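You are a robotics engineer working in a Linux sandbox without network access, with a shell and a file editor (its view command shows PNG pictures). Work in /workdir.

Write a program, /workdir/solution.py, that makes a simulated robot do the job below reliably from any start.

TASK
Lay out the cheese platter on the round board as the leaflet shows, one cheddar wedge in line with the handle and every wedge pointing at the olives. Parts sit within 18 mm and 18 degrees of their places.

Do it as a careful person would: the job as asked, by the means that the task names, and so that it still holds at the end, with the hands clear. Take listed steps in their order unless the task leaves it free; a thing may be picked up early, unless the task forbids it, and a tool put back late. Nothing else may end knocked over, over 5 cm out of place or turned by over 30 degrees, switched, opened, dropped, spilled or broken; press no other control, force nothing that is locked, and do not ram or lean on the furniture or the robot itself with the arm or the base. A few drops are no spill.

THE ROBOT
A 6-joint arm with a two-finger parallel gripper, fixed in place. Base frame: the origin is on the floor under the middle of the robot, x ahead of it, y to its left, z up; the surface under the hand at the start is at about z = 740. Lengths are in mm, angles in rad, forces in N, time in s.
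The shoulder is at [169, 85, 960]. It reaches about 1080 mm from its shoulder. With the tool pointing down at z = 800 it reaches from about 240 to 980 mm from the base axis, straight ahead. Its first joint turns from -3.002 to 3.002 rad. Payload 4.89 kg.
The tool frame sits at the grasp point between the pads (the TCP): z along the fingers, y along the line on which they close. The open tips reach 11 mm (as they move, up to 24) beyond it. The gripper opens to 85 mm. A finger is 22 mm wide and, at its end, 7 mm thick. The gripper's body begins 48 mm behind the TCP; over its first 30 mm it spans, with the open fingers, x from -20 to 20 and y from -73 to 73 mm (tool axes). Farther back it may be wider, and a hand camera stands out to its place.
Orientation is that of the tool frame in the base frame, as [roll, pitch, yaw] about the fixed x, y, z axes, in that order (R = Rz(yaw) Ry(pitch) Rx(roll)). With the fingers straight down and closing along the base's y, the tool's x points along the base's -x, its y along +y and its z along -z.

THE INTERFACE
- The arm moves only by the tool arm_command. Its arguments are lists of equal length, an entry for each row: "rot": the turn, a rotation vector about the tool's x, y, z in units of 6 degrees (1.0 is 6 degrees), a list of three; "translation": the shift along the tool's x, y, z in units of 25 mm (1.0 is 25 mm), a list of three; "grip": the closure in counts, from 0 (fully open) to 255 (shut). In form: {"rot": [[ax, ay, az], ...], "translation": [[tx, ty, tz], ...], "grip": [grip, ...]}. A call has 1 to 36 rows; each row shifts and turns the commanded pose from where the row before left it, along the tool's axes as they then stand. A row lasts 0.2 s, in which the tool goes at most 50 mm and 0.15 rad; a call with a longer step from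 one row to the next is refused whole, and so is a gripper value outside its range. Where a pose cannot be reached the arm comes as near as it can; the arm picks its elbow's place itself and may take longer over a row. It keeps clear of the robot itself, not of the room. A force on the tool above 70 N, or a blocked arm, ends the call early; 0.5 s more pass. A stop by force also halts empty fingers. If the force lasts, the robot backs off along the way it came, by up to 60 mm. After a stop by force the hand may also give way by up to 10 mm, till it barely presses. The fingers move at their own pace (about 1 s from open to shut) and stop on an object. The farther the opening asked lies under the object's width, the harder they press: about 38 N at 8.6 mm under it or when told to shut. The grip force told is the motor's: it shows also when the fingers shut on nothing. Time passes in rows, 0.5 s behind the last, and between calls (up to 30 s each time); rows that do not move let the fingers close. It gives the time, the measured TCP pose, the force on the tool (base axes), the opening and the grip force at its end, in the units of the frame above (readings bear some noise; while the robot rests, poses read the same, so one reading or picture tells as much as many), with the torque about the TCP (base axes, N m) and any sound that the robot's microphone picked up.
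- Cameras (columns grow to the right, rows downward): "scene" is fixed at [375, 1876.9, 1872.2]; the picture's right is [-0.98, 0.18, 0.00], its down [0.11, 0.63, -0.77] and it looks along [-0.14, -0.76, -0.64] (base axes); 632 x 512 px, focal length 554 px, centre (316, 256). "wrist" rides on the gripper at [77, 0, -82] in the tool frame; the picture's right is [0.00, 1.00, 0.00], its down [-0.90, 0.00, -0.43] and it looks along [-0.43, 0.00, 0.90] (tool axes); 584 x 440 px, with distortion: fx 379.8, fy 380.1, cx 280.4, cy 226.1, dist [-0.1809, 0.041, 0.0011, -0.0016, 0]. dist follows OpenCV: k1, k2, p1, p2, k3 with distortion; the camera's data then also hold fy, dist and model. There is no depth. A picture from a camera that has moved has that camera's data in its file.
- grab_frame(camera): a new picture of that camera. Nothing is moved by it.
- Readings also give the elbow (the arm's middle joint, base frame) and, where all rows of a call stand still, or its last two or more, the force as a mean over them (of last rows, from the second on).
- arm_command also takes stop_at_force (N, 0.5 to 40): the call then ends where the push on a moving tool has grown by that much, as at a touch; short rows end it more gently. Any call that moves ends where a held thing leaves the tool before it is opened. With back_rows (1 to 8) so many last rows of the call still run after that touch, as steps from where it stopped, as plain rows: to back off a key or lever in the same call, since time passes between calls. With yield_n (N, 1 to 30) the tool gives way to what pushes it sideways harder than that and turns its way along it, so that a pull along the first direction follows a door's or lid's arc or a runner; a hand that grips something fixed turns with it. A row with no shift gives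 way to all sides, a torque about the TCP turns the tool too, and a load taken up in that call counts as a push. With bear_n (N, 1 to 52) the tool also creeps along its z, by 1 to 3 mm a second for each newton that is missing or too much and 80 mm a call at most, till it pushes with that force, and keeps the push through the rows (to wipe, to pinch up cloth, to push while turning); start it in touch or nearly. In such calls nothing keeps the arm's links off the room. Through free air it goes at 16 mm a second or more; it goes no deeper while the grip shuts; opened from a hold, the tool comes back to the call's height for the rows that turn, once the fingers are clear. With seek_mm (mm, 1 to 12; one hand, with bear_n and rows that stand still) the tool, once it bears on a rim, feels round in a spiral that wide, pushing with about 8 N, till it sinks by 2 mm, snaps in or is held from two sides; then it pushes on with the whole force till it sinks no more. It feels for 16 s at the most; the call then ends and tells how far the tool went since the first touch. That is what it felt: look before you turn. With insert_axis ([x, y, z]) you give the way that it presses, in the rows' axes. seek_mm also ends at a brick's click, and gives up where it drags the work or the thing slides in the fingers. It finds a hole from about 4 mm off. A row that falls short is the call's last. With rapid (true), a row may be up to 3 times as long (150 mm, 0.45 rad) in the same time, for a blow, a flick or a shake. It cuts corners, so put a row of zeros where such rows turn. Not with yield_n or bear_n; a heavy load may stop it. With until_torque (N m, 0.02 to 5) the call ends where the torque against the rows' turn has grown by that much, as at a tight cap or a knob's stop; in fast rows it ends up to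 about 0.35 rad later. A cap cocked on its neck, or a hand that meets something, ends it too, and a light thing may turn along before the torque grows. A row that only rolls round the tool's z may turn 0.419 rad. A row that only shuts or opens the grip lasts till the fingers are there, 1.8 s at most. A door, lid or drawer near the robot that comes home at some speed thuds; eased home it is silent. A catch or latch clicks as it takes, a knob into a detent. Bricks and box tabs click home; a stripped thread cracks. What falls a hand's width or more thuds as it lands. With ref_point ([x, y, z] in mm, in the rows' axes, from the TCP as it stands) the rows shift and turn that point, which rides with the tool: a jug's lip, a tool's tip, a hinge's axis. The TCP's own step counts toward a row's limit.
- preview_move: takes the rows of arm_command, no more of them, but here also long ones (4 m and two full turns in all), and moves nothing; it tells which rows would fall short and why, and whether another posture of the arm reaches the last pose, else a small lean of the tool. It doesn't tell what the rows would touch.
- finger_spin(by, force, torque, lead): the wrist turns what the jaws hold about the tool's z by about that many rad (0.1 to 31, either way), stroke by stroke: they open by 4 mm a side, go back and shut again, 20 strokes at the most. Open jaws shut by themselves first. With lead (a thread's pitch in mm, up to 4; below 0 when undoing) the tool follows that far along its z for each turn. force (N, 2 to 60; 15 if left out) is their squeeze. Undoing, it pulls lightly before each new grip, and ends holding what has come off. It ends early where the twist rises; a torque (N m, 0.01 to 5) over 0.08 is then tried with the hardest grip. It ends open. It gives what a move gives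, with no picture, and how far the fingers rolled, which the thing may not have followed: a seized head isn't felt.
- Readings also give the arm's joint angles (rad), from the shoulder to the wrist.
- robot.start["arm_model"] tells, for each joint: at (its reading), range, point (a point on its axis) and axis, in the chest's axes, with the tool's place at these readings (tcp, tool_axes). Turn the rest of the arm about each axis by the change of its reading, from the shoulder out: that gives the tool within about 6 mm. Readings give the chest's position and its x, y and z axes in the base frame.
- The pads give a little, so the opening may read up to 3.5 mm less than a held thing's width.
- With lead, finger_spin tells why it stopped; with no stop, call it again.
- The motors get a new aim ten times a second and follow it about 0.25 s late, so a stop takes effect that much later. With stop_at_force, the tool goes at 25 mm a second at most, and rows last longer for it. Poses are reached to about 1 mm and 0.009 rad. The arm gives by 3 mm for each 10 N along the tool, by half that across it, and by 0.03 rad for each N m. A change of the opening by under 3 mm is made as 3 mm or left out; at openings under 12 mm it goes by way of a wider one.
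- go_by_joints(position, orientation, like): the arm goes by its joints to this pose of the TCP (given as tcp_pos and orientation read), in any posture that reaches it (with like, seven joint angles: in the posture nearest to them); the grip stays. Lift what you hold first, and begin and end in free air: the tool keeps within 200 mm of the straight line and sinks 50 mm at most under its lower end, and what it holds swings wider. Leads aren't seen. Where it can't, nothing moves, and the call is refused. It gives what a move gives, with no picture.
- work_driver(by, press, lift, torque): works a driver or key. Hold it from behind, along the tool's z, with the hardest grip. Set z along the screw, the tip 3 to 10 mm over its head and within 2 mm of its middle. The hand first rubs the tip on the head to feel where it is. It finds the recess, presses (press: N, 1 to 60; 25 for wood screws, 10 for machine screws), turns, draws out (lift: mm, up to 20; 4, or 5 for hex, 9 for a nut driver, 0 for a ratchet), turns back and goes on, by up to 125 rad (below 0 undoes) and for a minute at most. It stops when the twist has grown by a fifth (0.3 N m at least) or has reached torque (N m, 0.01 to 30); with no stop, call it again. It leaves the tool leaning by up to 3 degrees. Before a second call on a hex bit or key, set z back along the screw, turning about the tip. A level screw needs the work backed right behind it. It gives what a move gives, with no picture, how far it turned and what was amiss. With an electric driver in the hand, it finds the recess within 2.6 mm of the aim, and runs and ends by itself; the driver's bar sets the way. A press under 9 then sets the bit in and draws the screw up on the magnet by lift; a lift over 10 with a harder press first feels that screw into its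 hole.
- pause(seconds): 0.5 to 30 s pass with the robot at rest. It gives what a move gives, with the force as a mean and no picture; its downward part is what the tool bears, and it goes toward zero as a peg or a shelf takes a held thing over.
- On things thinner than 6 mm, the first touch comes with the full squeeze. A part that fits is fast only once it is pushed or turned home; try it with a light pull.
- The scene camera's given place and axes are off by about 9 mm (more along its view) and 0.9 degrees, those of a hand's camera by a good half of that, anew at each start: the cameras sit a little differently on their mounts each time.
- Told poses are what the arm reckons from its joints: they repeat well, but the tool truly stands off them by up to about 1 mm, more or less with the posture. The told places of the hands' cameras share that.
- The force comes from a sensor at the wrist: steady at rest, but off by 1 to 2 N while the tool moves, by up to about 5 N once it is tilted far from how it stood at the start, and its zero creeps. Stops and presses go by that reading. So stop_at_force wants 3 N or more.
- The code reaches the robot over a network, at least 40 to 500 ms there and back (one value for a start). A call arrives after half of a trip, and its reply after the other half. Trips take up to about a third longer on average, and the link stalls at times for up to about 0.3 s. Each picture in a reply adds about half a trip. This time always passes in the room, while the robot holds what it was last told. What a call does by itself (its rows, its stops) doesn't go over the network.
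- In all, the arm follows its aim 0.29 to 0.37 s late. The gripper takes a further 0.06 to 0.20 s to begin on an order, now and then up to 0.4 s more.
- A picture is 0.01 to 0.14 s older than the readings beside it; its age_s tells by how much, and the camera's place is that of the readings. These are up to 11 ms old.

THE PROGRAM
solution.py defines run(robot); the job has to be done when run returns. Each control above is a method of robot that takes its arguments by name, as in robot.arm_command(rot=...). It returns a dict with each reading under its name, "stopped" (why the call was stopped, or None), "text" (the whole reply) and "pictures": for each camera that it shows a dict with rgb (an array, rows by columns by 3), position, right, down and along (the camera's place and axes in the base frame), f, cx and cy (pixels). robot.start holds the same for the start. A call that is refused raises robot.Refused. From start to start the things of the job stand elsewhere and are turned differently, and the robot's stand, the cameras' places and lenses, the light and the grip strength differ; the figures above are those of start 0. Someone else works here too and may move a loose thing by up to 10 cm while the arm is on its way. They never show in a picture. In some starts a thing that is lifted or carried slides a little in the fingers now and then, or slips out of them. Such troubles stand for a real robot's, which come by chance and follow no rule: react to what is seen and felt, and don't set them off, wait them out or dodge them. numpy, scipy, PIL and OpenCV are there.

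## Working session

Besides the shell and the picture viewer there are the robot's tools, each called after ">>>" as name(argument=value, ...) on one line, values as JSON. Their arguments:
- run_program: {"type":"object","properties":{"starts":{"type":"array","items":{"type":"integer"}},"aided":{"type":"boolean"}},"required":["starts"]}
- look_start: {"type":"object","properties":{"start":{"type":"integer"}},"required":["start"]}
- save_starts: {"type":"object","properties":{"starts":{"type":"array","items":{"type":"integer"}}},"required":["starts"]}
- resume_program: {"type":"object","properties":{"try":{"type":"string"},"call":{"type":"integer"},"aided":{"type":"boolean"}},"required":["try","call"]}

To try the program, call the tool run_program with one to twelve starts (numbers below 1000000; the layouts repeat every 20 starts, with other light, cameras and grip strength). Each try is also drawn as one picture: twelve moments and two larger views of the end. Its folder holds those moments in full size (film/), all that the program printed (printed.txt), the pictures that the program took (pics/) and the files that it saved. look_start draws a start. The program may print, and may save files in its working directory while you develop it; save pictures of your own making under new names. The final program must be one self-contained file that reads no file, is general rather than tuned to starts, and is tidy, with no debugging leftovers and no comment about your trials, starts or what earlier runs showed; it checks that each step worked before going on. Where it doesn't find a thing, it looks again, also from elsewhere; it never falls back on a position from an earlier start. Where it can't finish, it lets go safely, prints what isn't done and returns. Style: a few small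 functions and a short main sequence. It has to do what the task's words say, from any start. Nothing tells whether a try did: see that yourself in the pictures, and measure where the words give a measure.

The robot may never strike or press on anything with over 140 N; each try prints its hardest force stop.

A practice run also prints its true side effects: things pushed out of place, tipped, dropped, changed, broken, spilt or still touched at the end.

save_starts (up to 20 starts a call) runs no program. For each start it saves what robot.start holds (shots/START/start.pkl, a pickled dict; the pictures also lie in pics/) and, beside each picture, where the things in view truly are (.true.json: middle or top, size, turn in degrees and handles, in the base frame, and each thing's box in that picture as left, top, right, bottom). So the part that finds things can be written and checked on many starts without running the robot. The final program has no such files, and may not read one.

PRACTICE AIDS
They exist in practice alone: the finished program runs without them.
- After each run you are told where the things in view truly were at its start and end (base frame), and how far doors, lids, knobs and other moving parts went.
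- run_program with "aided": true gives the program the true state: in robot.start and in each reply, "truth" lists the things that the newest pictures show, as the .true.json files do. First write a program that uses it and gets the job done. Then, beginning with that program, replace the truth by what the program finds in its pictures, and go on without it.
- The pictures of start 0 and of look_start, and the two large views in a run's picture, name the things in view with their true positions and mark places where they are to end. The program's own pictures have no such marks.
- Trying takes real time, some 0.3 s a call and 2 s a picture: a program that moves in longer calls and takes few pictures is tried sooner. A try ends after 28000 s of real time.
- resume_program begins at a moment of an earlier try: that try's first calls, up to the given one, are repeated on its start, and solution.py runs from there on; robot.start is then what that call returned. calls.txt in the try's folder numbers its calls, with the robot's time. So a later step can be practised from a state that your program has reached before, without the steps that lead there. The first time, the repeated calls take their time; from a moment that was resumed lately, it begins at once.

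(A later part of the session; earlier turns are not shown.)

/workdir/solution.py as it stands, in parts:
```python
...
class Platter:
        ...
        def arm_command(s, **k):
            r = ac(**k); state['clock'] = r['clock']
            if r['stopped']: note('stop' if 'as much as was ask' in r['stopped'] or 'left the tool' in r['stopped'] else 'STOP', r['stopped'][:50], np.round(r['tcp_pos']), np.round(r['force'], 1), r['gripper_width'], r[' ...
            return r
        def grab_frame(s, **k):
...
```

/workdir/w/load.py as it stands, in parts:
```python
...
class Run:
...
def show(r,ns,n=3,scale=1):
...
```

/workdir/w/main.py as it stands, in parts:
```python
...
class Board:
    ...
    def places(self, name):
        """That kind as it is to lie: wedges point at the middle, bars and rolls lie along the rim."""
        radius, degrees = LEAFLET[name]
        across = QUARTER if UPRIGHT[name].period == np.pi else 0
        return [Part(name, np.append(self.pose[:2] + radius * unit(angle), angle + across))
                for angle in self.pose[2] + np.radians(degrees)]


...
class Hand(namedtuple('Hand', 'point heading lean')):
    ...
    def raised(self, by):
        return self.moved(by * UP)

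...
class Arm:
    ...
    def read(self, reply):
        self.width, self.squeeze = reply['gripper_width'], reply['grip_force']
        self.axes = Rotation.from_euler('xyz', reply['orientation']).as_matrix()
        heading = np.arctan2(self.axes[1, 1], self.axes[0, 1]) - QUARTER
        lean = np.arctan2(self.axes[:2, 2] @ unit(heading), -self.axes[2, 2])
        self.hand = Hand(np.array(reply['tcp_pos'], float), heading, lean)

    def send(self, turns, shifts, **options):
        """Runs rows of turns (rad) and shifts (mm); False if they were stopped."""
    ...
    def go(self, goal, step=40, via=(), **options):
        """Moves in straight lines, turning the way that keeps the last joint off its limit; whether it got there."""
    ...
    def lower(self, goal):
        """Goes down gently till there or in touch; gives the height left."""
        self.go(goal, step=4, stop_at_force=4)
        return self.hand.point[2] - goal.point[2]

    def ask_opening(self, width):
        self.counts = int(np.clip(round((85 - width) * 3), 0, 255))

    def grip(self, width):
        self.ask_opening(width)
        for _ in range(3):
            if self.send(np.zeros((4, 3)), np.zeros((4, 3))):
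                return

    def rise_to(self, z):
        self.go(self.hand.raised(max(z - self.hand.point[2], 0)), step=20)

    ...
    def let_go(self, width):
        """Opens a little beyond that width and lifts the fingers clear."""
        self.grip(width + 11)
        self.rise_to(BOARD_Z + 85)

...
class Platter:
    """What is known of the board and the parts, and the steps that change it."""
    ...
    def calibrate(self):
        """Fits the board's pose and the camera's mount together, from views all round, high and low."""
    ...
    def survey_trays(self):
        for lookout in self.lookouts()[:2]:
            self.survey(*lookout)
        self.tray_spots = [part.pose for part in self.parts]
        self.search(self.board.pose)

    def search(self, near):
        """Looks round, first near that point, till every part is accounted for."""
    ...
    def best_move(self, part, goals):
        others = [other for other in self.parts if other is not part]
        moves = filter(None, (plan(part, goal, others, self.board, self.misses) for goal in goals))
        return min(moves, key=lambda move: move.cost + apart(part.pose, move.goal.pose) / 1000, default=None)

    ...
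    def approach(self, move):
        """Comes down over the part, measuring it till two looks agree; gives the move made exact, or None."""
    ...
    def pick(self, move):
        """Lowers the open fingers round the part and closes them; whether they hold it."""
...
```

```bash
cd /workdir; sed -n 14,100p runs/031_start56/log.txt | cut -c1-170; echo; grep -E "^ *[0-9.]+ #[0-9]+ ([A-Z]{3}|stop .*left)" runs/031_start55/log.txt | cut -c1-170; echo; grep -A3 -E "LOST" runs/031_start47/log.txt | cut -c1-170
```

```text
 123.0 #19 pick cheddar [-0.5  0.4 -0.2] 24.8 26.6
 131.9 #19 carry [ 0.3 -0.6 -0. ] 24.8 26.0
 139.9 #20 check oli1 che3 bri3 hon1 alm1 cra1 ros3 bar3 ham3 worst ('cheddar', 4.0)
 148.1 #22 approach cheddar [903.   1. 318.] d [0.8 0.  0. ] fit 0.66 perch 0.0 cost 0.21 w 25.9 lean 0 735
 155.0 #22 pick cheddar [-0.4  0.  -0.7] 25.2 26.0
 163.8 #22 stop stopped in row 32: the held thing left the tool; t [ 506. -251.  806.] [-0.3  0.   1. ] 19.2 0.4
 163.8 #22 CARRY False [  7.7 -13.2  23. ] 19.2 0.4
 172.7 #23 CHECK oli1 che3 bri3 hon1 alm1 cra1 ros3 bar3 ham3 worst ('cheddar', 65.1)
 185.2 #25 approach cheddar [ 531.7 -294.6  208.5] d [0.8 0.  0. ] fit 0.58 perch 0.0 cost 0.19 w 25.9 lean 0 445
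 192.1 #25 pick cheddar [ 0.3  0.3 -0.1] 24.8 26.4
 198.2 #25 carry [-0.3  0.4 -0.1] 24.8 25.9
 204.8 #26 check oli1 che3 bri3 hon1 alm1 cra1 ros3 bar3 ham3 worst ('cheddar', 4.1)
 213.0 #28 approach brie [731.  -41.8 315. ] d [ 0.8 -0.8  0. ] fit 0.6 perch 0.0 cost 0.11 w 27.9 lean 0 562
 219.7 #28 pick brie [ 0.  -0.6 -0.4] 26.0 11.4
 226.6 #28 carry [0.5 1.1 0.3] 26.0 11.3
 233.2 #29 check oli1 che3 bri3 hon1 alm1 cra1 ros3 bar3 ham3 worst ('cheddar', 3.8)
 241.6 #31 approach brie [781.  13. 318.] d [ 0.8 -0.8  0. ] fit 0.59 perch 0.0 cost 0.13 w 27.9 lean 0 612
 248.8 #31 pick brie [-0.3 -0.2  0.4] 26.0 11.6
 252.8 #31 stop stopped in row 8: the held thing left the tool; th [ 771. -157.  806.] [-0.9  0.3 -0.3] 23.9 0.0
 252.8 #31 CARRY False [218.1 135.8  22.8] 23.9 0.0
 259.4 #32 CHECK oli1 che3 bri2 hon1 alm1 cra1 ros3 bar3 ham3 worst ('cheddar', 4.1)
 268.8 #33 survey [ 771.3 -156.3  841.4] oli1 che3 bri3* hon1 alm1 cra1 ros3 bar3 ham3
 281.9 #35 TIPPED brie [795.6 -95.4 333. ] d [0.  0.8 0. ] fit 0.68 perch 0.0 cost 0.2 w 61.0 lean 0 636
 287.3 #35 stop stopped in row 13: the force on the tool changed b [800. -97. 760.] [-0.1  0.3  0.7] 73.2 0.1
 290.8 #35 pick brie [-0.1  0.1 -1.8] 58.8 5.3
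 298.0 #35 carry [ 0.1  0.6 -0.6] 58.8 5.6
 305.9 #36 check oli1 che3 bri2 hon1 alm1 cra1 ros3 bar3 ham3 worst ('cheddar', 4.0)
 315.2 #37 survey [817.8 -95.7 841.7] oli1 che3 bri3 hon1 alm1 cra1 ros3 bar3 ham3
 326.2 #39 approach brie [814.5 -98.2 342. ] d [ 0.8 -0.8  0. ] fit 0.58 perch 0.0 cost 0.09 w 27.9 lean 0 652
 333.1 #39 pick brie [0.4 0.1 0.3] 26.7 12.1
 342.6 #39 carry [-0.1 -0.3  0.7] 26.7 11.5
 350.0 #40 check oli1 che3 bri3 hon1 alm1 cra1 ros3 bar3 ham3 worst ('cheddar', 3.8)
 360.7 #42 approach brie [831.   67.7 319.5] d [0.  0.  1.5] fit 0.58 perch 0.0 cost 0.22 w 27.9 lean 0 664
 368.4 #42 stop stopped in row 4: the held thing left the tool; th [831.  67. 770.] [-0.9  0.2  0.5] 28.8 1.3
 370.2 #42 PICK failed brie [ 0.1 -0.3 -0.5] 23.9 0.7
 380.2 #43 check oli1 che3 bri3 hon1 alm1 cra1 ros3 bar3 ham3 worst ('cheddar', 4.1)
 390.9 #45 approach brie [831.   67.7 321. ] d [ 0.   0.8 -3. ] fit 0.53 perch 0.0 cost 0.51 w 29.3 lean 0 668
 397.9 #45 PICK failed brie [ 0.8 -0.2 -1. ] 26.0 0.1
 407.5 #46 check oli1 che3 bri3 hon1 alm1 cra1 ros3 bar3 ham3 worst ('cheddar', 3.8)
 418.6 #48 approach brie [831.   68.5 318. ] d [3.  1.5 3. ] fit 0.51 perch 0.0 cost 0.53 w 29.2 lean 0 666
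 425.7 #48 PICK failed brie [ 0.1 -0.1 -0.4] 25.2 0.1
 435.9 #49 check oli1 che3 bri3 hon1 alm1 cra1 ros3 bar3 ham3 worst ('cheddar', 3.7)
 446.7 #51 approach brie [834.  70. 321.] d [ 0.8  0.  -1.5] fit 0.5 perch 0.0 cost 0.91 w 27.9 lean 0 668
 453.6 #51 PICK failed brie [0.1 0.2 0.2] 24.4 0.8
 463.5 #52 check oli1 che3 bri3 hon1 alm1 cra1 ros3 bar3 ham3 worst ('cheddar', 3.8)
 474.3 #54 approach brie [834.7  70.  319.5] d [0.  0.8 0. ] fit 0.54 perch 0.0 cost 1.21 w 29.3 lean 0 672
 481.1 #54 PICK failed brie [-0.5 -0.1  0. ] 26.0 0.1
 490.8 #55 check oli1 che3 bri3 hon1 alm1 cra1 ros3 bar3 ham3 worst ('cheddar', 3.5)
 502.0 #57 approach brie [834.7  70.7 319.5] d [1.5 1.5 3. ] fit 0.5 perch 0.0 cost 1.23 w 29.2 lean 0 668
 509.0 #57 PICK failed brie [ 0.2 -0.3 -0.3] 25.6 0.0
 519.2 #58 check oli1 che3 bri3 hon1 alm1 cra1 ros3 bar3 ham3 worst ('cheddar', 3.4)
 530.3 #60 approach brie [836.2  72.2 322.5] d [ 0.8  0.  -1.5] fit 0.5 perch 0.0 cost 1.62 w 27.9 lean 0 671
 537.0 #60 PICK failed brie [0.7 0.2 0.4] 24.4 0.5
 547.1 #61 check oli1 che3 bri3 hon1 alm1 cra1 ros3 bar3 ham3 worst ('cheddar', 4.0)
 558.0 #63 approach brie [837.   72.2 321. ] d [0.8 0.8 0. ] fit 0.52 perch 0.0 cost 1.22 w 29.3 lean 0 675
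 564.8 #63 PICK failed brie [-0.7  0.5 -0.2] 25.2 0.1
 574.6 #64 check oli1 che3 bri3 hon1 alm1 cra1 ros3 bar3 ham3 worst ('cheddar', 4.0)
 585.4 #66 approach brie [837.7  73.  321. ] d [ 0.8  0.8 -1.5] fit 0.5 perch 0.0 cost 1.61 w 27.9 lean 0 672
 594.0 #66 PICK failed brie [-0.1  0.3  1.4] 24.4 0.1
 604.2 #67 check oli1 che3 bri3 hon1 alm1 cra1 ros3 bar3 ham3 worst ('cheddar', 4.2)
 616.2 #69 approach brie [838.5  73.7 319.5] d [1.5 1.5 3. ] fit 0.49 perch 0.0 cost 1.23 w 29.2 lean 0 672
 623.1 #69 PICK failed brie [0.4 0.4 0.4] 25.2 0.2
 633.6 #70 check oli1 che3 bri3 hon1 alm1 cra1 ros3 bar3 ham3 worst ('cheddar', 3.3)
 645.1 #72 approach brie [840.   75.2 322.5] d [ 0.8  0.8 -1.5] fit 0.49 perch 0.0 cost 1.62 w 27.9 lean 0 675
 652.0 #72 PICK failed brie [-0.2  0.1  0.5] 24.4 0.0
 662.2 #73 check oli1 che3 bri3 hon1 alm1 cra1 ros3 bar3 ham3 worst ('cheddar', 4.0)
 680.8 #77 LOST at hover brie [840.7  76.    5.6]
 687.2 #78 check oli1 che3 bri3 hon1 alm1 cra1 ros3 bar3 ham3 worst ('cheddar', 3.3)
 697.7 #80 approach brie [840.7  76.  321. ] d [0.  0.  1.5] fit 0.51 perch 0.0 cost 1.92 w 29.3 lean 0 678
 702.6 #80 stop stopped in row 10: the force on the tool changed b [844.  79. 774.] [-1.   0.2  0.7] 41.2 0.0
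 704.9 #80 PICK failed brie [-0.3  0.2  2.9] 25.2 0.0
 714.7 #81 check oli1 che3 bri3 hon1 alm1 cra1 ros3 bar3 ham3 worst ('cheddar', 3.3)
 726.7 #83 approach brie [840.7  76.  322.5] d [ 0.8  0.8 -3. ] fit 0.53 perch 0.0 cost 1.91 w 29.3 lean 0 679
 731.5 #83 stop stopped in row 10: the force on the tool changed b [844.  79. 774.] [-1.  -0.3  0.9] 41.2 0.0
 733.8 #83 PICK failed brie [-0.3 -0.3  2.9] 26.0 0.0
 743.7 #84 check oli1 che3 bri3 hon1 alm1 cra1 ros3 bar3 ham3 worst ('cheddar', 3.3)
 752.3 #86 approach honey [ 419.6 -436.2    0. ] d [ 0.  -0.8  0. ] fit 0.62 perch 0.0 cost 0.14 w 46.0 lean 0 453
 759.2 #86 pick honey [-0.4 -0.1  0.3] 44.8 25.4
 768.0 #86 carry [0.  0.3 0.3] 44.8 25.1
 774.4 #87 check oli1 che3 bri3 hon1 alm1 cra1 ros3 bar3 ham3 worst ('cheddar', 3.3)
 783.7 #89 approach almonds [ 354.1 -472.7    0. ] d [ 0.  -0.8  0. ] fit 0.61 perch 0.0 cost 0.03 w 46.0 lean 0 444
 790.7 #89 pick almonds [ 0.1 -0.4 -0.2] 45.2 25.7
 799.6 #89 carry [0.4 0.2 0.5] 45.2 25.9
 806.2 #90 check oli1 che3 bri3 hon1 alm1 cra1 ros3 bar3 ham3 worst ('cheddar', 3.9)
 814.9 #92 approach cranberries [ 303.6 -528.2    0. ] d [0. 0. 0.] fit 0.58 perch 0.0 cost 0.01 w 46.0 lean 0 469
 822.6 #92 pick cranberries [-0.7  0.4  1.2] 45.2 26.7
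 830.0 #92 carry [-0.6 -0.2  1. ] 45.2 26.5

  49.9 #13 TRUTH moved small olive bowl [464.0, -469.0, 761.0] [488.0, -436.0, 761.0] -142.0 0
  49.9 #13 LOST at hover olives [ 464.4 -470.9    0. ]
  53.8 #14 CHECK oli0 che3 bri3 hon1 alm1 cra1 ros3 bar3 ham3 worst None
  83.8 #17 stop stopped in row 3: the held thing left the tool; th [ 489. -437.  801.] [ 0.5 -0.6 -1.5] 46.8 0.2
  83.8 #17 CARRY False [-156.1 -285.9   22.2] 46.8 0.2
 233.5 #33 stop stopped in row 9: the held thing left the tool; th [750. -75. 805.] [ 0.4 -1.  -0.5] 23.2 0.0
 233.5 #33 CARRY False [30.9 56.5 21.9] 23.2 0.0
 238.9 #34 CHECK oli1 che3 bri2 hon1 alm1 cra1 ros3 bar3 ham3 worst ('cheddar', 4.3)
 260.3 #39 LOST at hover brie [793.3 -49.8   5.7]
 277.0 #42 stop stopped in row 3: the held thing left the tool; th [790. -51. 811.] [ 0.3 -0.3 -0.4] 25.7 0.1
 277.0 #42 CARRY False [69.6 83.5 27.9] 25.7 0.1
 282.7 #43 CHECK oli1 che3 bri2 hon1 alm1 cra1 ros3 bar3 ham3 worst ('cheddar', 4.1)
 377.5 #53 stop stopped in row 25: the held thing left the tool; t [ 696. -286.  804.] [ 0.3 -0.2 -0.2] 23.6 0.0
 377.5 #53 CARRY False [ 71.5 -59.9  21.6] 23.6 0.0
 384.2 #54 CHECK oli1 che3 bri2 hon1 alm1 cra1 ros3 bar3 ham3 worst ('cheddar', 4.0)

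 292.9 #36 LOST at hover honey [ 497.6 -368.3    0. ]
 296.9 #37 check oli1 che3 bri3 hon1 alm1 cra1 ros3 bar3 ham3 worst ('brie', 4.5)
 306.0 #39 approach honey [ 498.4 -367.6    0. ] d [ 0.  -1.5  0. ] fit 0.58 perch 0.0 cost 0.14 w 46.0 lean 0 460
 313.0 #39 pick honey [ 0.2 -0.  -0.4] 45.6 14.6
--
 367.6 #44 LOST at hover cranberries [ 392.9 -471.8    0. ]
 372.6 #45 CHECK oli1 che3 bri3 hon1 alm1 cra0 ros3 bar3 ham3 worst ('cheddar', 3.1)
 383.1 #46 survey [ 391.9 -472.8  834.2] oli1 che3 bri3 hon1 alm1 cra1 ros3 bar3 ham3
 393.3 #48 approach cranberries [ 430.4 -426.     0. ] d [0.8 0.  0. ] fit 0.57 perch 0.0 cost 0.01 w 46.0 lean 0 452
```

```bash
cd /workdir; export OMP_NUM_THREADS=1 OPENBLAS_NUM_THREADS=1; python - <<'E'
import sys,re; sys.path.insert(0,'w')
from load import *
r=Run('runs/031_start56'); show(r,[42,45,80],3)
for d in sorted(glob.glob('runs/02[89]_*')+glob.glob('runs/031_*')):
    L=open(d+'/log.txt').read().split('\n'); D={}; w=None
    for l in L:
        m=re.search(r' w ([\d.]+) lean',l)
        if m: w=float(m[1])
        m=re.search(r'#\d+ pick (\w+) \[.*\] ([\d.]+) ([\d.]+)',l)
        if m: D.setdefault(m[1][:3],[]).append((w,float(m[2]),float(m[3])))
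    print(d[5:],' | '.join(k+' '+' '.join(f'{a[1]-a[0]:+.1f}/{a[2]:.1f}' for a in v[:4]) for k,v in D.items() if k in('oli','che','bri','ham')))
E
grep -n -B3 -A3 "left the tool" runs/031_start56/calls.txt | cut -c1-200 | tail -12
```

```text
028_start23 oli -0.6/25.3 | che +0.0/29.5 -0.3/22.6 -2.4/16.9 | bri -1.1/10.0 -1.1/8.8 -2.0/6.4 -0.3/13.3
028_start24 oli -0.6/13.5 | che -0.8/13.3 +0.6/14.1 +0.0/13.6 | bri -0.4/7.0 -0.4/7.8 -0.4/7.4
028_start29 oli -0.2/17.1 | che -0.3/16.9 -0.7/17.1 -0.3/16.7 | bri -1.5/6.6 -1.1/8.2 -1.5/7.6
028_start31 oli -0.1/18.4 | che -0.6/19.4 -0.4/18.9 +0.1/18.8 | bri -1.0/8.7 -1.0/7.6 -1.0/8.5
028_start34 oli -1.0/20.5 | che +1.1/25.3 +1.5/26.9 +1.1/25.6 | bri -0.2/11.2 -0.2/12.6 -0.2/13.3
028_start40 oli -1.0/12.2 | che +0.1/15.7 +0.1/15.9 +0.1/16.0 | bri -1.1/5.2 -0.7/5.7 -0.3/7.0 -1.1/5.0
029_start24 oli -0.6/13.6 | che +0.6/13.6 +0.0/13.7 +0.6/14.3 | bri -0.4/6.6 -0.4/7.5 -0.6/6.1 | ham -2.9/1.3 -2.9/1.1 -2.9/0.7
029_start29 oli -0.2/16.8 | che -0.3/17.4 -0.7/17.0 -0.3/16.7 | bri -1.5/6.2 -1.1/8.0 -1.1/7.4 | ham -3.2/1.4 -3.2/2.0 -3.2/1.2
029_start31 oli -0.1/18.9 | che -0.4/19.2 -0.6/15.0 -0.4/19.2 | bri -0.8/8.9 -1.0/8.1 -1.0/7.8 | ham -2.8/1.4 -3.2/1.3 -2.8/1.1 -3.2/0.9
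029_start34 oli -1.0/20.9 | che +1.1/25.3 +1.5/29.1 +1.5/26.1 | bri +0.2/16.1 -0.2/11.5 +0.2/14.3 | ham -3.7/1.5 -3.4/1.1 -3.4/0.9
029_start41 oli -1.0/12.8 | che -1.1/12.4 -1.1/12.3 +0.1/13.3 | bri -0.7/5.8 -1.9/4.1 -1.1/4.8 | ham -2.8/1.3 -2.8/1.3 -3.2/1.5
029_start42 oli -0.6/12.3 | che -1.1/11.8 -1.1/12.3 -1.6/12.5 | bri -1.2/5.8 -1.4/5.3 -1.2/5.5 | ham -3.1/1.5 -3.1/0.5 -3.1/0.9
031_start43 oli -0.6/16.7 | che -0.3/16.5 -0.3/17.1 -1.6/14.2 | bri -0.7/7.5 -1.4/4.9 -1.4/5.5 | ham -3.2/1.2 -3.2/1.5 -3.2/1.3
031_start45 oli -0.6/18.1 | che +0.5/24.6 +0.5/23.4 +0.9/26.2 | bri -0.7/10.8 -0.7/10.5 +0.0/11.4 | ham -3.2/1.4 -3.2/1.1 -3.2/1.2
031_start46 oli -0.9/19.6 | che -0.2/23.9 +0.6/24.6 +0.0/24.3 | bri -0.6/10.9 -1.2/10.6 -1.2/7.6 | ham -3.1/1.4 -4.5/1.9 -3.1/1.2
031_start47 oli -0.6/15.3 | che +0.8/19.9 +0.6/18.3 +0.8/20.9 | bri -0.7/7.5 -0.3/9.2 -0.3/9.4 | ham -3.1/1.6 -3.1/1.3 -3.1/1.6
031_start48 oli -0.3/15.3 | che -0.4/15.0 -0.4/14.4 -0.7/14.8 | bri -1.5/5.2 -1.2/6.4 -1.5/4.1 | ham -3.1/1.4 -2.8/1.1 -3.1/1.2
031_start50 oli -0.1/21.0 | che +0.1/28.0 +0.9/27.5 +0.1/22.2 | bri -0.4/10.9 -0.7/12.1 -0.4/12.6 | ham -3.2/1.2 -3.2/1.8 -3.2/1.6
031_start52 oli -1.1/12.8 | che +1.0/20.4 +1.0/20.1 +0.0/15.1 | bri +0.1/10.0 -0.3/7.0 -0.3/7.1 | ham -3.4/1.5 -3.4/1.6 -3.4/1.3
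031_start53 oli -0.6/22.1 | che +1.0/28.3 +0.4/27.9 +0.1/27.7 | bri -0.7/10.0 +0.1/12.2 -1.0/7.6 | ham -3.3/1.3 -3.3/0.7 -3.3/1.3
031_start55 oli -0.7/22.3 -0.4/23.2 | che +0.8/37.5 +0.5/37.8 +0.8/37.8 | bri -0.3/13.2 -2.5/3.2 -1.2/10.5 -0.6/13.6 | ham -3.6/1.1 -3.3/1.2 -3.3/1.4
031_start56 oli -0.1/33.2 | che -0.3/33.4 -1.1/26.6 -0.7/26.0 -1.1/26.4 | bri -1.9/11.4 -1.9/11.6 -2.2/5.3 -1.2/12.1 | ham -3.6/1.9 -3.1/0.5 -3.1/1.3
```

View /workdir/w/a.png

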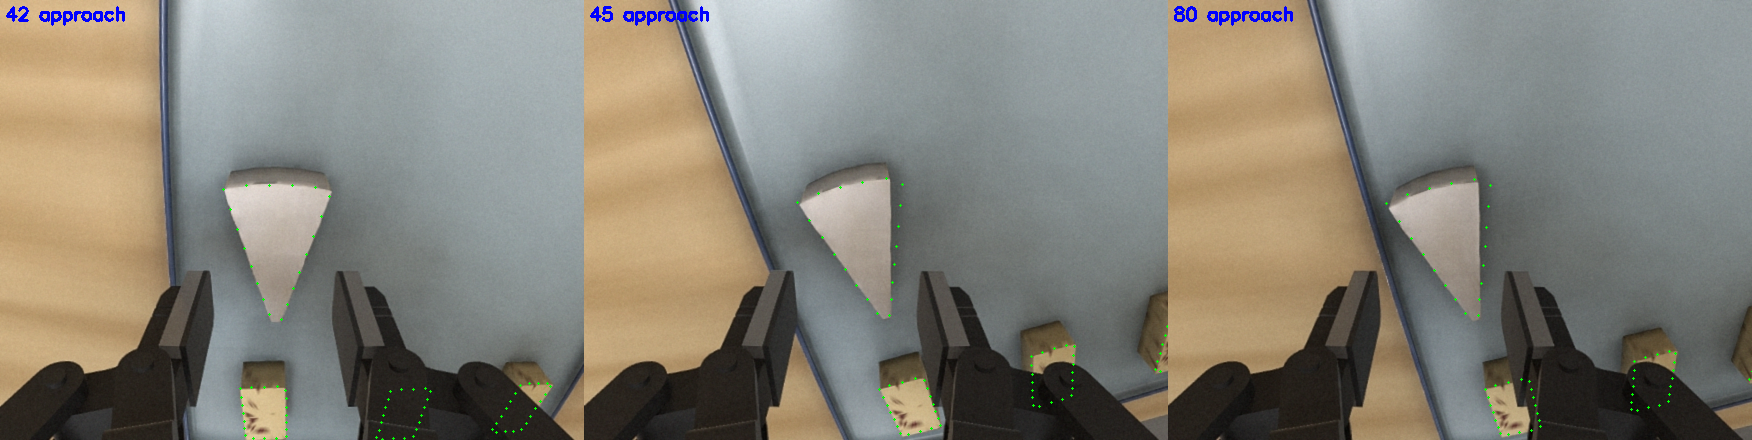

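```bash
cd /workdir; cat > w/x2.py <<'E'


def run(robot):
    p = Platter(robot); arm = p.arm
    arm.rise_to(1150); p.calibrate(); p.survey_trays()
    for name, us in [('cheddar', [6.5, 2, 3, 4, 5])] + [('brie', np.arange(1.5, 8, 0.5))] * 3:
        part = [q for q in p.parts if q.name == name][0]
        move = p.best_move(part, p.board.places(name)); out = []
        move = p.approach(move)
        if move is None: continue
        arm.go(move.pick.raised(38)); arm.lower(move.pick)
        for u in us:
            arm.ask_opening(move.width - u)
            ok = arm.send(np.zeros((4, 3)), np.zeros((4, 3)))
            out.append(f'{u}:{arm.width - move.width:+.1f}/{arm.squeeze:.1f}' + ('' if ok else '!'))
            f = arm.squeeze
            arm.grip(move.width + (12 if u == us[0] or True else 5))
            if not ok or (name == 'brie' and u > 3.5 and f < 2): break
        print(name[:3], ' '.join(out))
        p.parts.remove(move.part)
        arm.let_go(move.width)
E
cat w/main.py w/x2.py > solution.py; tail -3 solution.py
```

```text
        print(name[:3], ' '.join(out))
        p.parts.remove(move.part)
        arm.let_go(move.width)
```

>>> run_program(starts=[56,55,42], aided=true)

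```text
start 56: the program ran to its end; ended at 133 s after 67 calls; force stops 0; side effects: rosette brie0 broken; rosette brie2 broken; picture: runs/032_start56/film.png
truly, at the start (base frame, mm): round board middle [594.0, -240.0, 748.0], turned -135.0 degrees; small olive bowl middle [399.0, -532.0, 761.0], turned -142.0 degrees; thick cheddar wedge middle [903.0, -1.0, 754.0], turned -43.0 degrees; thick brie wedge middle [831.0, 65.0, 755.0], turned -40.0 degrees; cranberry cheese bar middle [761.0, 130.0, 753.0], turned -128.0 degrees; ham roll middle [322.0, -315.0, 753.0], turned -145.0 degrees; honey pot middle [420.0, -438.0, 758.0], turned -142.0 degrees; salami rose middle [368.0, -373.0, 756.0], turned -142.0 degrees; thick cheddar wedge middle [853.0, -55.0, 754.0], turned -39.0 degrees; thick brie wedge middle [781.0, 11.0, 755.0], turned -43.0 degrees; cranberry cheese bar middle [711.0, 75.0, 753.0], turned -132.0 degrees; ham roll middle [264.0, -361.0, 753.0], turned -142.0 degrees; almond pot middle [354.0, -475.0, 758.0], turned -142.0 degrees; salami rose middle [310.0, -419.0, 756.0], turned -92.0 degrees; thick cheddar wedge middle [803.0, -110.0, 754.0], turned -35.0 degrees; thick brie wedge middle [731.0, -44.0, 755.0], turned -46.0 degrees
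truly, at the end (base frame, mm): round board middle [594.0, -240.0, 748.0], turned -135.0 degrees; small olive bowl middle [399.0, -532.0, 761.0], turned -142.0 degrees; thick cheddar wedge middle [903.0, -1.0, 754.0], turned -43.0 degrees; thick brie wedge middle [831.0, 66.0, 755.0], turned -39.0 degrees; cranberry cheese bar middle [761.0, 130.0, 753.0], turned -128.0 degrees; ham roll middle [322.0, -315.0, 753.0], turned -145.0 degrees; honey pot middle [420.0, -438.0, 758.0], turned -142.0 degrees; salami rose middle [368.0, -373.0, 756.0], turned -142.0 degrees; thick cheddar wedge middle [853.0, -55.0, 754.0], turned -39.0 degrees; thick brie wedge middle [766.0, 65.0, 755.0], turned -43.0 degrees; cranberry cheese bar middle [711.0, 75.0, 753.0], turned -132.0 degrees; ham roll middle [264.0, -361.0, 753.0], turned -142.0 degrees; almond pot middle [354.0, -475.0, 758.0], turned -142.0 degrees; salami rose middle [310.0, -419.0, 756.0], turned -92.0 degrees; thick cheddar wedge middle [803.0, -109.0, 754.0], turned -34.0 degrees; thick brie wedge middle [731.0, -43.0, 755.0], turned -45.0 degrees
che 6.5:-1.1/27.0 2:-0.7/4.5 3:-0.7/7.6 4:-0.7/14.3 5:-0.7/23.3
bri 1.5:-1.2/2.3 2.0:-1.9/0.0!
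bri 1.5:-0.7/0.7 2.0:+6.5/1.1!

start 55: the program ran to its end; ended at 218 s after 119 calls; force stops 0; side effects: rosette brie0 broken; rosette brie1 broken; picture: runs/032_start55/film.png
truly, at the start (base frame, mm): round board middle [664.0, -169.0, 748.0], turned -135.0 degrees; small olive bowl middle [464.0, -469.0, 761.0], turned -143.0 degrees; thick cheddar wedge middle [986.0, 67.0, 754.0], turned -48.0 degrees; thick brie wedge middle [921.0, 140.0, 755.0], turned -45.0 degrees; cranberry cheese bar middle [858.0, 211.0, 753.0], turned -133.0 degrees; ham roll middle [393.0, -250.0, 753.0], turned -146.0 degrees; honey pot middle [487.0, -376.0, 758.0], turned -143.0 degrees; salami rose middle [437.0, -310.0, 756.0], turned -143.0 degrees; thick cheddar wedge middle [931.0, 18.0, 754.0], turned -44.0 degrees; thick brie wedge middle [866.0, 91.0, 755.0], turned -48.0 degrees; cranberry cheese bar middle [803.0, 162.0, 753.0], turned -137.0 degrees; ham roll middle [334.0, -294.0, 753.0], turned -143.0 degrees; almond pot middle [420.0, -411.0, 758.0], turned -143.0 degrees; salami rose middle [378.0, -354.0, 756.0], turned -93.0 degrees; thick cheddar wedge middle [875.0, -31.0, 754.0], turned -40.0 degrees; thick brie wedge middle [810.0, 42.0, 755.0], turned -51.0 degrees
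truly, at the end (base frame, mm): round board middle [664.0, -169.0, 748.0], turned -135.0 degrees; small olive bowl middle [464.0, -469.0, 761.0], turned -143.0 degrees; thick cheddar wedge middle [986.0, 67.0, 754.0], turned -48.0 degrees; thick brie wedge middle [918.0, 143.0, 755.0], turned -44.0 degrees; cranberry cheese bar middle [858.0, 211.0, 753.0], turned -133.0 degrees; ham roll middle [393.0, -250.0, 753.0], turned -146.0 degrees; honey pot middle [487.0, -376.0, 758.0], turned -143.0 degrees; salami rose middle [437.0, -310.0, 756.0], turned -143.0 degrees; thick cheddar wedge middle [931.0, 18.0, 754.0], turned -44.0 degrees; thick brie wedge middle [864.0, 95.0, 755.0], turned -50.0 degrees; cranberry cheese bar middle [803.0, 162.0, 753.0], turned -137.0 degrees; ham roll middle [334.0, -294.0, 753.0], turned -143.0 degrees; almond pot middle [420.0, -411.0, 758.0], turned -143.0 degrees; salami rose middle [378.0, -354.0, 756.0], turned -93.0 degrees; thick cheddar wedge middle [875.0, -31.0, 754.0], turned -40.0 degrees; thick brie wedge middle [810.0, 42.0, 755.0], turned -52.0 degrees
che 6.5:+0.5/33.4 2:+0.8/6.8 3:+0.5/14.9 4:+0.5/18.8 5:+0.8/22.5
bri 1.5:+0.6/5.6 2.0:+0.6/7.1 2.5:+0.0/12.8 3.0:+0.6/13.4 3.5:+0.6/16.8 4.0:+0.6/17.8 4.5:+0.6/22.0 5.0:+0.6/20.9 5.5:+0.0/23.7 6.0:+0.0/22.6 6.5:-0.3/22.8 7.0:-0.6/23.6 7.5:-0.6/29.0
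bri 1.5:-0.6/1.7!
bri 1.5:-0.3/6.3 2.0:+0.0/5.5 2.5:+0.0/6.1 3.0:-0.3/9.7 3.5:-0.3/11.0 4.0:-0.3/13.9 4.5:-0.3/18.1 5.0:+0.0/18.8 5.5:-0.3/21.4 6.0:-0.3/22.1 6.5:-1.2/21.9 7.0:-1.2/22.7 7.5:-1.5/23.0

start 42: the program ran to its end; ended at 251 s after 127 calls; force stops 0; side effects: none; picture: runs/032_start42/film.png
truly, at the start (base frame, mm): round board middle [700.0, -205.0, 748.0], turned -135.0 degrees; small olive bowl middle [518.0, -484.0, 761.0], turned -134.0 degrees; thick cheddar wedge middle [1027.0, 24.0, 754.0], turned -50.0 degrees; thick brie wedge middle [965.0, 100.0, 755.0], turned -47.0 degrees; cranberry cheese bar middle [904.0, 173.0, 753.0], turned -135.0 degrees; ham roll middle [413.0, -279.0, 753.0], turned -137.0 degrees; honey pot middle [525.0, -389.0, 758.0], turned -134.0 degrees; salami rose middle [466.0, -331.0, 756.0], turned -134.0 degrees; thick cheddar wedge middle [971.0, -23.0, 754.0], turned -46.0 degrees; thick brie wedge middle [908.0, 52.0, 755.0], turned -50.0 degrees; cranberry cheese bar middle [847.0, 125.0, 753.0], turned -139.0 degrees; ham roll middle [361.0, -332.0, 753.0], turned -134.0 degrees; almond pot middle [465.0, -433.0, 758.0], turned -134.0 degrees; salami rose middle [414.0, -384.0, 756.0], turned -84.0 degrees; thick cheddar wedge middle [914.0, -70.0, 754.0], turned -42.0 degrees; thick brie wedge middle [851.0, 5.0, 755.0], turned -53.0 degrees
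truly, at the end (base frame, mm): round board middle [700.0, -205.0, 748.0], turned -135.0 degrees; small olive bowl middle [518.0, -484.0, 761.0], turned -134.0 degrees; thick cheddar wedge middle [1027.0, 24.0, 754.0], turned -50.0 degrees; thick brie wedge middle [963.0, 101.0, 755.0], turned -47.0 degrees; cranberry cheese bar middle [904.0, 173.0, 753.0], turned -135.0 degrees; ham roll middle [413.0, -279.0, 753.0], turned -137.0 degrees; honey pot middle [525.0, -389.0, 758.0], turned -134.0 degrees; salami rose middle [466.0, -331.0, 756.0], turned -134.0 degrees; thick cheddar wedge middle [980.0, 6.0, 754.0], turned -46.0 degrees; thick brie wedge middle [907.0, 53.0, 755.0], turned -51.0 degrees; cranberry cheese bar middle [847.0, 126.0, 753.0], turned -139.0 degrees; ham roll middle [361.0, -332.0, 753.0], turned -134.0 degrees; almond pot middle [465.0, -433.0, 758.0], turned -134.0 degrees; salami rose middle [414.0, -384.0, 756.0], turned -84.0 degrees; thick cheddar wedge middle [914.0, -70.0, 754.0], turned -42.0 degrees; thick brie wedge middle [849.0, 6.0, 755.0], turned -54.0 degrees
bri 1.5:-0.4/2.2 2.0:-0.6/2.2 2.5:-0.6/3.8 3.0:-0.6/4.2 3.5:-0.6/5.6 4.0:-0.6/6.9 4.5:-0.6/8.4 5.0:-0.6/9.1 5.5:-0.6/10.2 6.0:-0.6/11.8 6.5:-0.6/15.0 7.0:-0.4/15.5 7.5:-0.4/15.4
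bri 1.5:-1.2/1.1 2.0:-1.2/1.8 2.5:-1.2/2.0 3.0:-1.4/4.0 3.5:-1.4/4.4 4.0:-1.4/5.5 4.5:-1.4/6.6 5.0:-1.4/7.5 5.5:-1.4/9.2 6.0:-1.4/10.1 6.5:-1.4/11.5 7.0:-1.4/12.5 7.5:-1.2/15.4
bri 1.5:-0.6/1.1 2.0:-0.6/1.8 2.5:-1.2/4.1 3.0:-1.2/4.8 3.5:-1.2/5.2 4.0:-1.2/6.3 4.5:-1.2/7.6 5.0:-1.2/9.6 5.5:-1.2/10.0 6.0:-1.2/12.0 6.5:-0.6/12.8 7.0:-0.6/14.9 7.5:-0.6/16.5
```

```bash
cd /workdir; export OMP_NUM_THREADS=1 OPENBLAS_NUM_THREADS=1; python - <<'E'
import sys,re; sys.path.insert(0,'w')
from load import *
r=Run('runs/031_start56')
for n in (41,42,43,45,48,60,83):
    print(n,[t for t in r.log[n-1]['truth'] if 'brie' in t['name'] and t['centre'][0]>800 and t['centre'][1]>40])
E
tail -32 runs/032_start56/calls.txt | cut -c1-220; ls runs/032_start56
```

```text
41 [{'name': 'thick brie wedge', 'centre': [831.0, 65.0, 755.0], 'size': [60.0, 38.0, 22.0], 'yaw': -40.0, 'tilt': 0, 'foot_top_z': [744.0, 766.0]}]
42 [{'name': 'thick brie wedge', 'centre': [831.0, 65.0, 755.0], 'size': [60.0, 38.0, 22.0], 'yaw': -40.0, 'tilt': 0, 'foot_top_z': [744.0, 766.0]}]
43 [{'name': 'thick brie wedge', 'centre': [832.0, 67.0, 755.0], 'size': [60.0, 38.0, 22.0], 'yaw': -40.0, 'tilt': 0, 'foot_top_z': [744.0, 766.0]}]
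45 [{'name': 'thick brie wedge', 'centre': [832.0, 67.0, 755.0], 'size': [60.0, 38.0, 22.0], 'yaw': -40.0, 'tilt': 0, 'foot_top_z': [744.0, 766.0]}]
48 [{'name': 'thick brie wedge', 'centre': [833.0, 67.0, 755.0], 'size': [60.0, 38.0, 22.0], 'yaw': -41.0, 'tilt': 0, 'foot_top_z': [744.0, 766.0]}]
60 [{'name': 'thick brie wedge', 'centre': [837.0, 71.0, 755.0], 'size': [60.0, 38.0, 22.0], 'yaw': -37.0, 'tilt': 0, 'foot_top_z': [744.0, 766.0]}]
83 [{'name': 'thick brie wedge', 'centre': [842.0, 75.0, 755.0], 'size': [60.0, 38.0, 22.0], 'yaw': -38.0, 'tilt': 0, 'foot_top_z': [744.0, 766.0]}]
36 79.4 s arm_command
37 81.7 s arm_command
38 84.1 s arm_command
39 86.3 s arm_command
40 88.1 s arm_command
41 89.8 s arm_command
42 91.7 s arm_command
43 92.0 s grab_frame
44 93.6 s arm_command
45 94.0 s grab_frame
46 95.4 s arm_command
47 95.8 s grab_frame
48 97.1 s arm_command
49 100.2 s arm_command
50 102.2 s arm_command
51 104.1 s arm_command
52 106.3 s arm_command
53 108.5 s arm_command
54 110.3 s arm_command
55 112.1 s arm_command
56 113.9 s arm_command
57 114.3 s grab_frame
58 115.7 s arm_command
59 115.9 s grab_frame
60 117.4 s arm_command
61 120.4 s arm_command
62 122.6 s arm_command
63 124.8 s arm_command
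64 127.0 s arm_command
65 129.1 s arm_command
66 130.9 s arm_command
67 132.7 s arm_command
calls.txt
film
film.png
pics
printed.txt
solution.py
```

```bash
cd /workdir; ls runs/032_start56/film runs/032_start56/pics | head -70 | tr '\n' ' '; cat > w/x3.py <<'E'


def run(robot):
    p = Platter(robot); arm = p.arm; w = 27.9; ims = []
    arm.ask_opening(w + 12)
    def look(): ims.append(robot.grab_frame(camera='wrist')['pictures']['wrist']['rgb'][200:, 140:440, ::-1])
    look()
    for u in (1.5, 2.0, 2.0):
        arm.ask_opening(w - u)
        r = robot.arm_command(rot=[[0, 0, 0]] * 4, translation=[[0, 0, 0]] * 4, grip=[arm.counts] * 4); arm.read(r)
        print(u, r['text'][:420].replace('\n', ' | ')); look()
        arm.grip(w + 12); look()
    cv2.imwrite('seq.png', np.hstack(ims))
E
cat w/main.py w/x3.py > solution.py
```

```text
runs/032_start56/film: 00_0s.png 01_18s.png 02_26s.png 03_42s.png 04_57s.png 05_70s.png 06_77s.png 07_90s.png 08_102s.png 09_114s.png 10_120s.png 11_133s.png  runs/032_start56/pics: 000_scene.json 000_scene.png 000_wrist.json 000_wrist.png 003_wrist.json 003_wrist.png 006_wrist.json 006_wrist.png 008_wrist.json 008_wrist.png 011_wrist.json 011_wrist.png 013_wrist.json 013_wrist.png 016_wrist.json 016_wrist.png 018_wrist.json 018_wrist.png 020_wrist.json 020_wrist.png 023_wrist.json 023_wrist.png 026_wrist.json 026_wrist.png 029_wrist.json 029_wrist.png 032_wrist.json 032_wrist.png 034_wrist.json 034_wrist.png 055_wrist.json 055_wrist.png 057_wrist.json 057_wrist.png 060_wrist.json 060_wrist.png 072_wrist.json 072_wrist.png 075_wrist.json 075_wrist.png 
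```

>>> resume_program(try="032_start56", call=49, aided=true)

```text
start 56: the program ran to its end; ended at 117 s after 13 calls; force stops 0; side effects: rosette brie0 broken; picture: runs/033_start56/film.png
truly, at the start (base frame, mm): round board middle [594.0, -240.0, 748.0], turned -135.0 degrees; small olive bowl middle [399.0, -532.0, 761.0], turned -142.0 degrees; thick cheddar wedge middle [903.0, -1.0, 754.0], turned -43.0 degrees; thick brie wedge middle [831.0, 65.0, 755.0], turned -40.0 degrees; cranberry cheese bar middle [761.0, 130.0, 753.0], turned -128.0 degrees; ham roll middle [322.0, -315.0, 753.0], turned -145.0 degrees; honey pot middle [420.0, -438.0, 758.0], turned -142.0 degrees; salami rose middle [368.0, -373.0, 756.0], turned -142.0 degrees; thick cheddar wedge middle [853.0, -55.0, 754.0], turned -39.0 degrees; thick brie wedge middle [781.0, 11.0, 755.0], turned -43.0 degrees; cranberry cheese bar middle [711.0, 75.0, 753.0], turned -132.0 degrees; ham roll middle [264.0, -361.0, 753.0], turned -142.0 degrees; almond pot middle [354.0, -475.0, 758.0], turned -142.0 degrees; salami rose middle [310.0, -419.0, 756.0], turned -92.0 degrees; thick cheddar wedge middle [803.0, -110.0, 754.0], turned -35.0 degrees; thick brie wedge middle [731.0, -44.0, 755.0], turned -46.0 degrees
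truly, at the end (base frame, mm): round board middle [594.0, -240.0, 748.0], turned -135.0 degrees; small olive bowl middle [399.0, -532.0, 761.0], turned -142.0 degrees; thick cheddar wedge middle [903.0, -1.0, 754.0], turned -43.0 degrees; thick brie wedge middle [831.0, 66.0, 755.0], turned -39.0 degrees; cranberry cheese bar middle [761.0, 130.0, 753.0], turned -128.0 degrees; ham roll middle [322.0, -315.0, 753.0], turned -145.0 degrees; honey pot middle [420.0, -438.0, 758.0], turned -142.0 degrees; salami rose middle [368.0, -373.0, 756.0], turned -142.0 degrees; thick cheddar wedge middle [853.0, -55.0, 754.0], turned -39.0 degrees; thick brie wedge middle [766.0, 65.0, 755.0], turned -43.0 degrees; cranberry cheese bar middle [711.0, 75.0, 753.0], turned -132.0 degrees; ham roll middle [264.0, -361.0, 753.0], turned -142.0 degrees; almond pot middle [354.0, -475.0, 758.0], turned -142.0 degrees; salami rose middle [310.0, -419.0, 756.0], turned -92.0 degrees; thick cheddar wedge middle [803.0, -109.0, 754.0], turned -34.0 degrees; cranberry cheese bar middle [661.0, 21.0, 753.0], turned -136.0 degrees
1.5 clock: 102.9 | tcp_pos: [831.3, 66.5, 771.4] | orientation: [3.139, 0.004, 2.457] | force: [-0.4, -0.8, 1.2] | mean force: [-0.35, -0.73, 0.89] | moment: [0.12, -0.09, 0.01] | gripper_width: 26.7 | grip_force: 2.5 | joint angles: [-0.087, 0.897, 0.0, 1.244, 2.145, 1.573, 0.597] | elbow: [391.0, -22.1, 1224.9] | joints allow a turn about the tool's z of: [2.443, -3.665] | chest position: [-0.1, 0.1, 959.9] | chest axes: [[1.0, 0.0, 0.0], [0.
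2.0 clock: 108.2 | tcp_pos: [831.3, 66.5, 771.6] | orientation: [3.141, 0.004, 2.457] | force: [-0.8, -0.8, 1.0] | mean force: [-0.5, -0.81, 0.92] | moment: [0.11, -0.11, 0.01] | gripper_width: 26.0 | grip_force: 0.0 | joint angles: [-0.087, 0.897, 0.0, 1.244, 2.145, 1.573, 0.597] | elbow: [391.0, -22.1, 1224.9] | joints allow a turn about the tool's z of: [2.443, -3.665] | chest position: [-0.1, 0.1, 959.9] | chest axes: [[1.0, 0.0, 0.0], [0.0
2.0 clock: 113.5 | tcp_pos: [831.4, 66.5, 771.7] | orientation: [3.139, 0.004, 2.457] | force: [-0.9, -0.7, 0.7] | mean force: [-0.58, -0.71, 0.79] | moment: [0.1, -0.13, 0.02] | gripper_width: 25.6 | grip_force: 0.0 | joint angles: [-0.087, 0.897, 0.0, 1.244, 2.145, 1.571, 0.597] | elbow: [391.0, -22.1, 1224.9] | joints allow a turn about the tool's z of: [2.443, -3.665] | chest position: [-0.1, 0.1, 959.9] | chest axes: [[1.0, 0.0, 0.0], [0.0
```

View /workdir/runs/033_start56/seq.png

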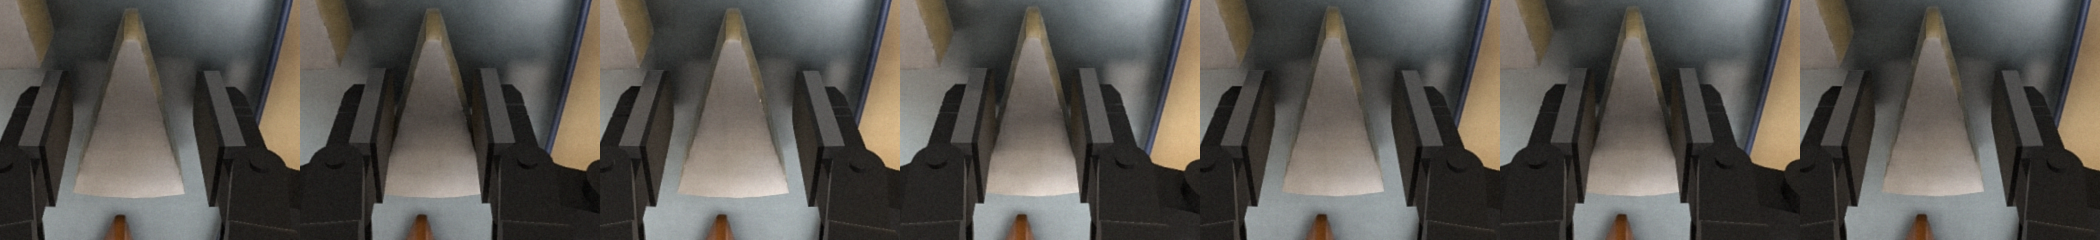

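```bash
cd /workdir; cat > w/x3.py <<'E'


def run(robot):
    p = Platter(robot); arm = p.arm; w = 27.9; out = []
    arm.ask_opening(w + 12)
    for u in [2.0] * 8 + [2.5] * 4 + [3] * 4 + [3.4] * 3 + [3.8] * 3 + [4.4] * 2 + [5] * 2:
        arm.grip(w - u + 3.4); f0 = arm.squeeze
        arm.grip(w - u); f = arm.squeeze
        out.append(f'{u}:{f0:.0f},{arm.width - w:+.1f}/{f:.1f}')
        arm.grip(w + 12)
        if f < 0.5 and u > 2.2: break
    print(' '.join(out))
E
cat w/main.py w/x3.py > solution.py
```

```text
(no output)
```

>>> resume_program(try="032_start56", call=49)

```text
start 56: the program ran to its end; ended at 156 s after 28 calls; force stops 0; side effects: none; picture: runs/034_start56/film.png
truly, at the start (base frame, mm): round board middle [594.0, -240.0, 748.0], turned -135.0 degrees; small olive bowl middle [399.0, -532.0, 761.0], turned -142.0 degrees; thick cheddar wedge middle [903.0, -1.0, 754.0], turned -43.0 degrees; thick brie wedge middle [831.0, 65.0, 755.0], turned -40.0 degrees; cranberry cheese bar middle [761.0, 130.0, 753.0], turned -128.0 degrees; ham roll middle [322.0, -315.0, 753.0], turned -145.0 degrees; honey pot middle [420.0, -438.0, 758.0], turned -142.0 degrees; salami rose middle [368.0, -373.0, 756.0], turned -142.0 degrees; thick cheddar wedge middle [853.0, -55.0, 754.0], turned -39.0 degrees; thick brie wedge middle [781.0, 11.0, 755.0], turned -43.0 degrees; cranberry cheese bar middle [711.0, 75.0, 753.0], turned -132.0 degrees; ham roll middle [264.0, -361.0, 753.0], turned -142.0 degrees; almond pot middle [354.0, -475.0, 758.0], turned -142.0 degrees; salami rose middle [310.0, -419.0, 756.0], turned -92.0 degrees; thick cheddar wedge middle [803.0, -110.0, 754.0], turned -35.0 degrees; thick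 brie wedge middle [731.0, -44.0, 755.0], turned -46.0 degrees
truly, at the end (base frame, mm): round board middle [594.0, -240.0, 748.0], turned -135.0 degrees; small olive bowl middle [399.0, -532.0, 761.0], turned -142.0 degrees; thick cheddar wedge middle [903.0, -1.0, 754.0], turned -43.0 degrees; thick brie wedge middle [831.0, 66.0, 755.0], turned -39.0 degrees; cranberry cheese bar middle [761.0, 130.0, 753.0], turned -128.0 degrees; ham roll middle [322.0, -315.0, 753.0], turned -145.0 degrees; honey pot middle [420.0, -438.0, 758.0], turned -142.0 degrees; salami rose middle [368.0, -373.0, 756.0], turned -142.0 degrees; thick cheddar wedge middle [853.0, -55.0, 754.0], turned -39.0 degrees; thick brie wedge middle [766.0, 65.0, 755.0], turned -43.0 degrees; cranberry cheese bar middle [711.0, 75.0, 753.0], turned -132.0 degrees; ham roll middle [264.0, -361.0, 753.0], turned -142.0 degrees; almond pot middle [354.0, -475.0, 758.0], turned -142.0 degrees; salami rose middle [310.0, -419.0, 756.0], turned -92.0 degrees; thick cheddar wedge middle [803.0, -109.0, 754.0], turned -34.0 degrees; cranberry cheese bar middle [661.0, 21.0, 753.0], turned -136.0 degrees
2.0:0,-1.2/2.6 2.0:0,-1.9/0.0 2.0:0,-1.9/0.1 2.0:0,-1.9/0.0 2.0:0,-1.9/0.0 2.0:0,-1.9/0.1 2.0:0,-1.9/0.0 2.0:0,-1.9/0.0 2.5:0,-1.9/0.1
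```

```bash
cd /workdir; cat > w/x3.py <<'E'


def run(robot):
    p = Platter(robot); arm = p.arm; w = 27.9; out = []; ims = []
    arm.ask_opening(w + 12)
    def look(): ims.append(robot.grab_frame(camera='wrist')['pictures']['wrist']['rgb'][200:410, 200:340, ::-1])
    look()
    for i, u in enumerate([2.0] * 2 + [3] * 4 + [3.4] * 4 + [3.8] * 6 + [4.4] * 4 + [5] * 4):
        arm.grip(w - u + 3.4); f0 = arm.squeeze
        arm.grip(w - u); f = arm.squeeze
        out.append(f'{u}:{f0:.0f},{arm.width - w:+.1f}/{f:.1f}')
        arm.grip(w + 12)
        if i % 2 or i == 0: look()
    print(' '.join(out)); cv2.imwrite('seq.png', np.hstack(ims))
E
cat w/main.py w/x3.py > solution.py
```

```text
(no output)
```

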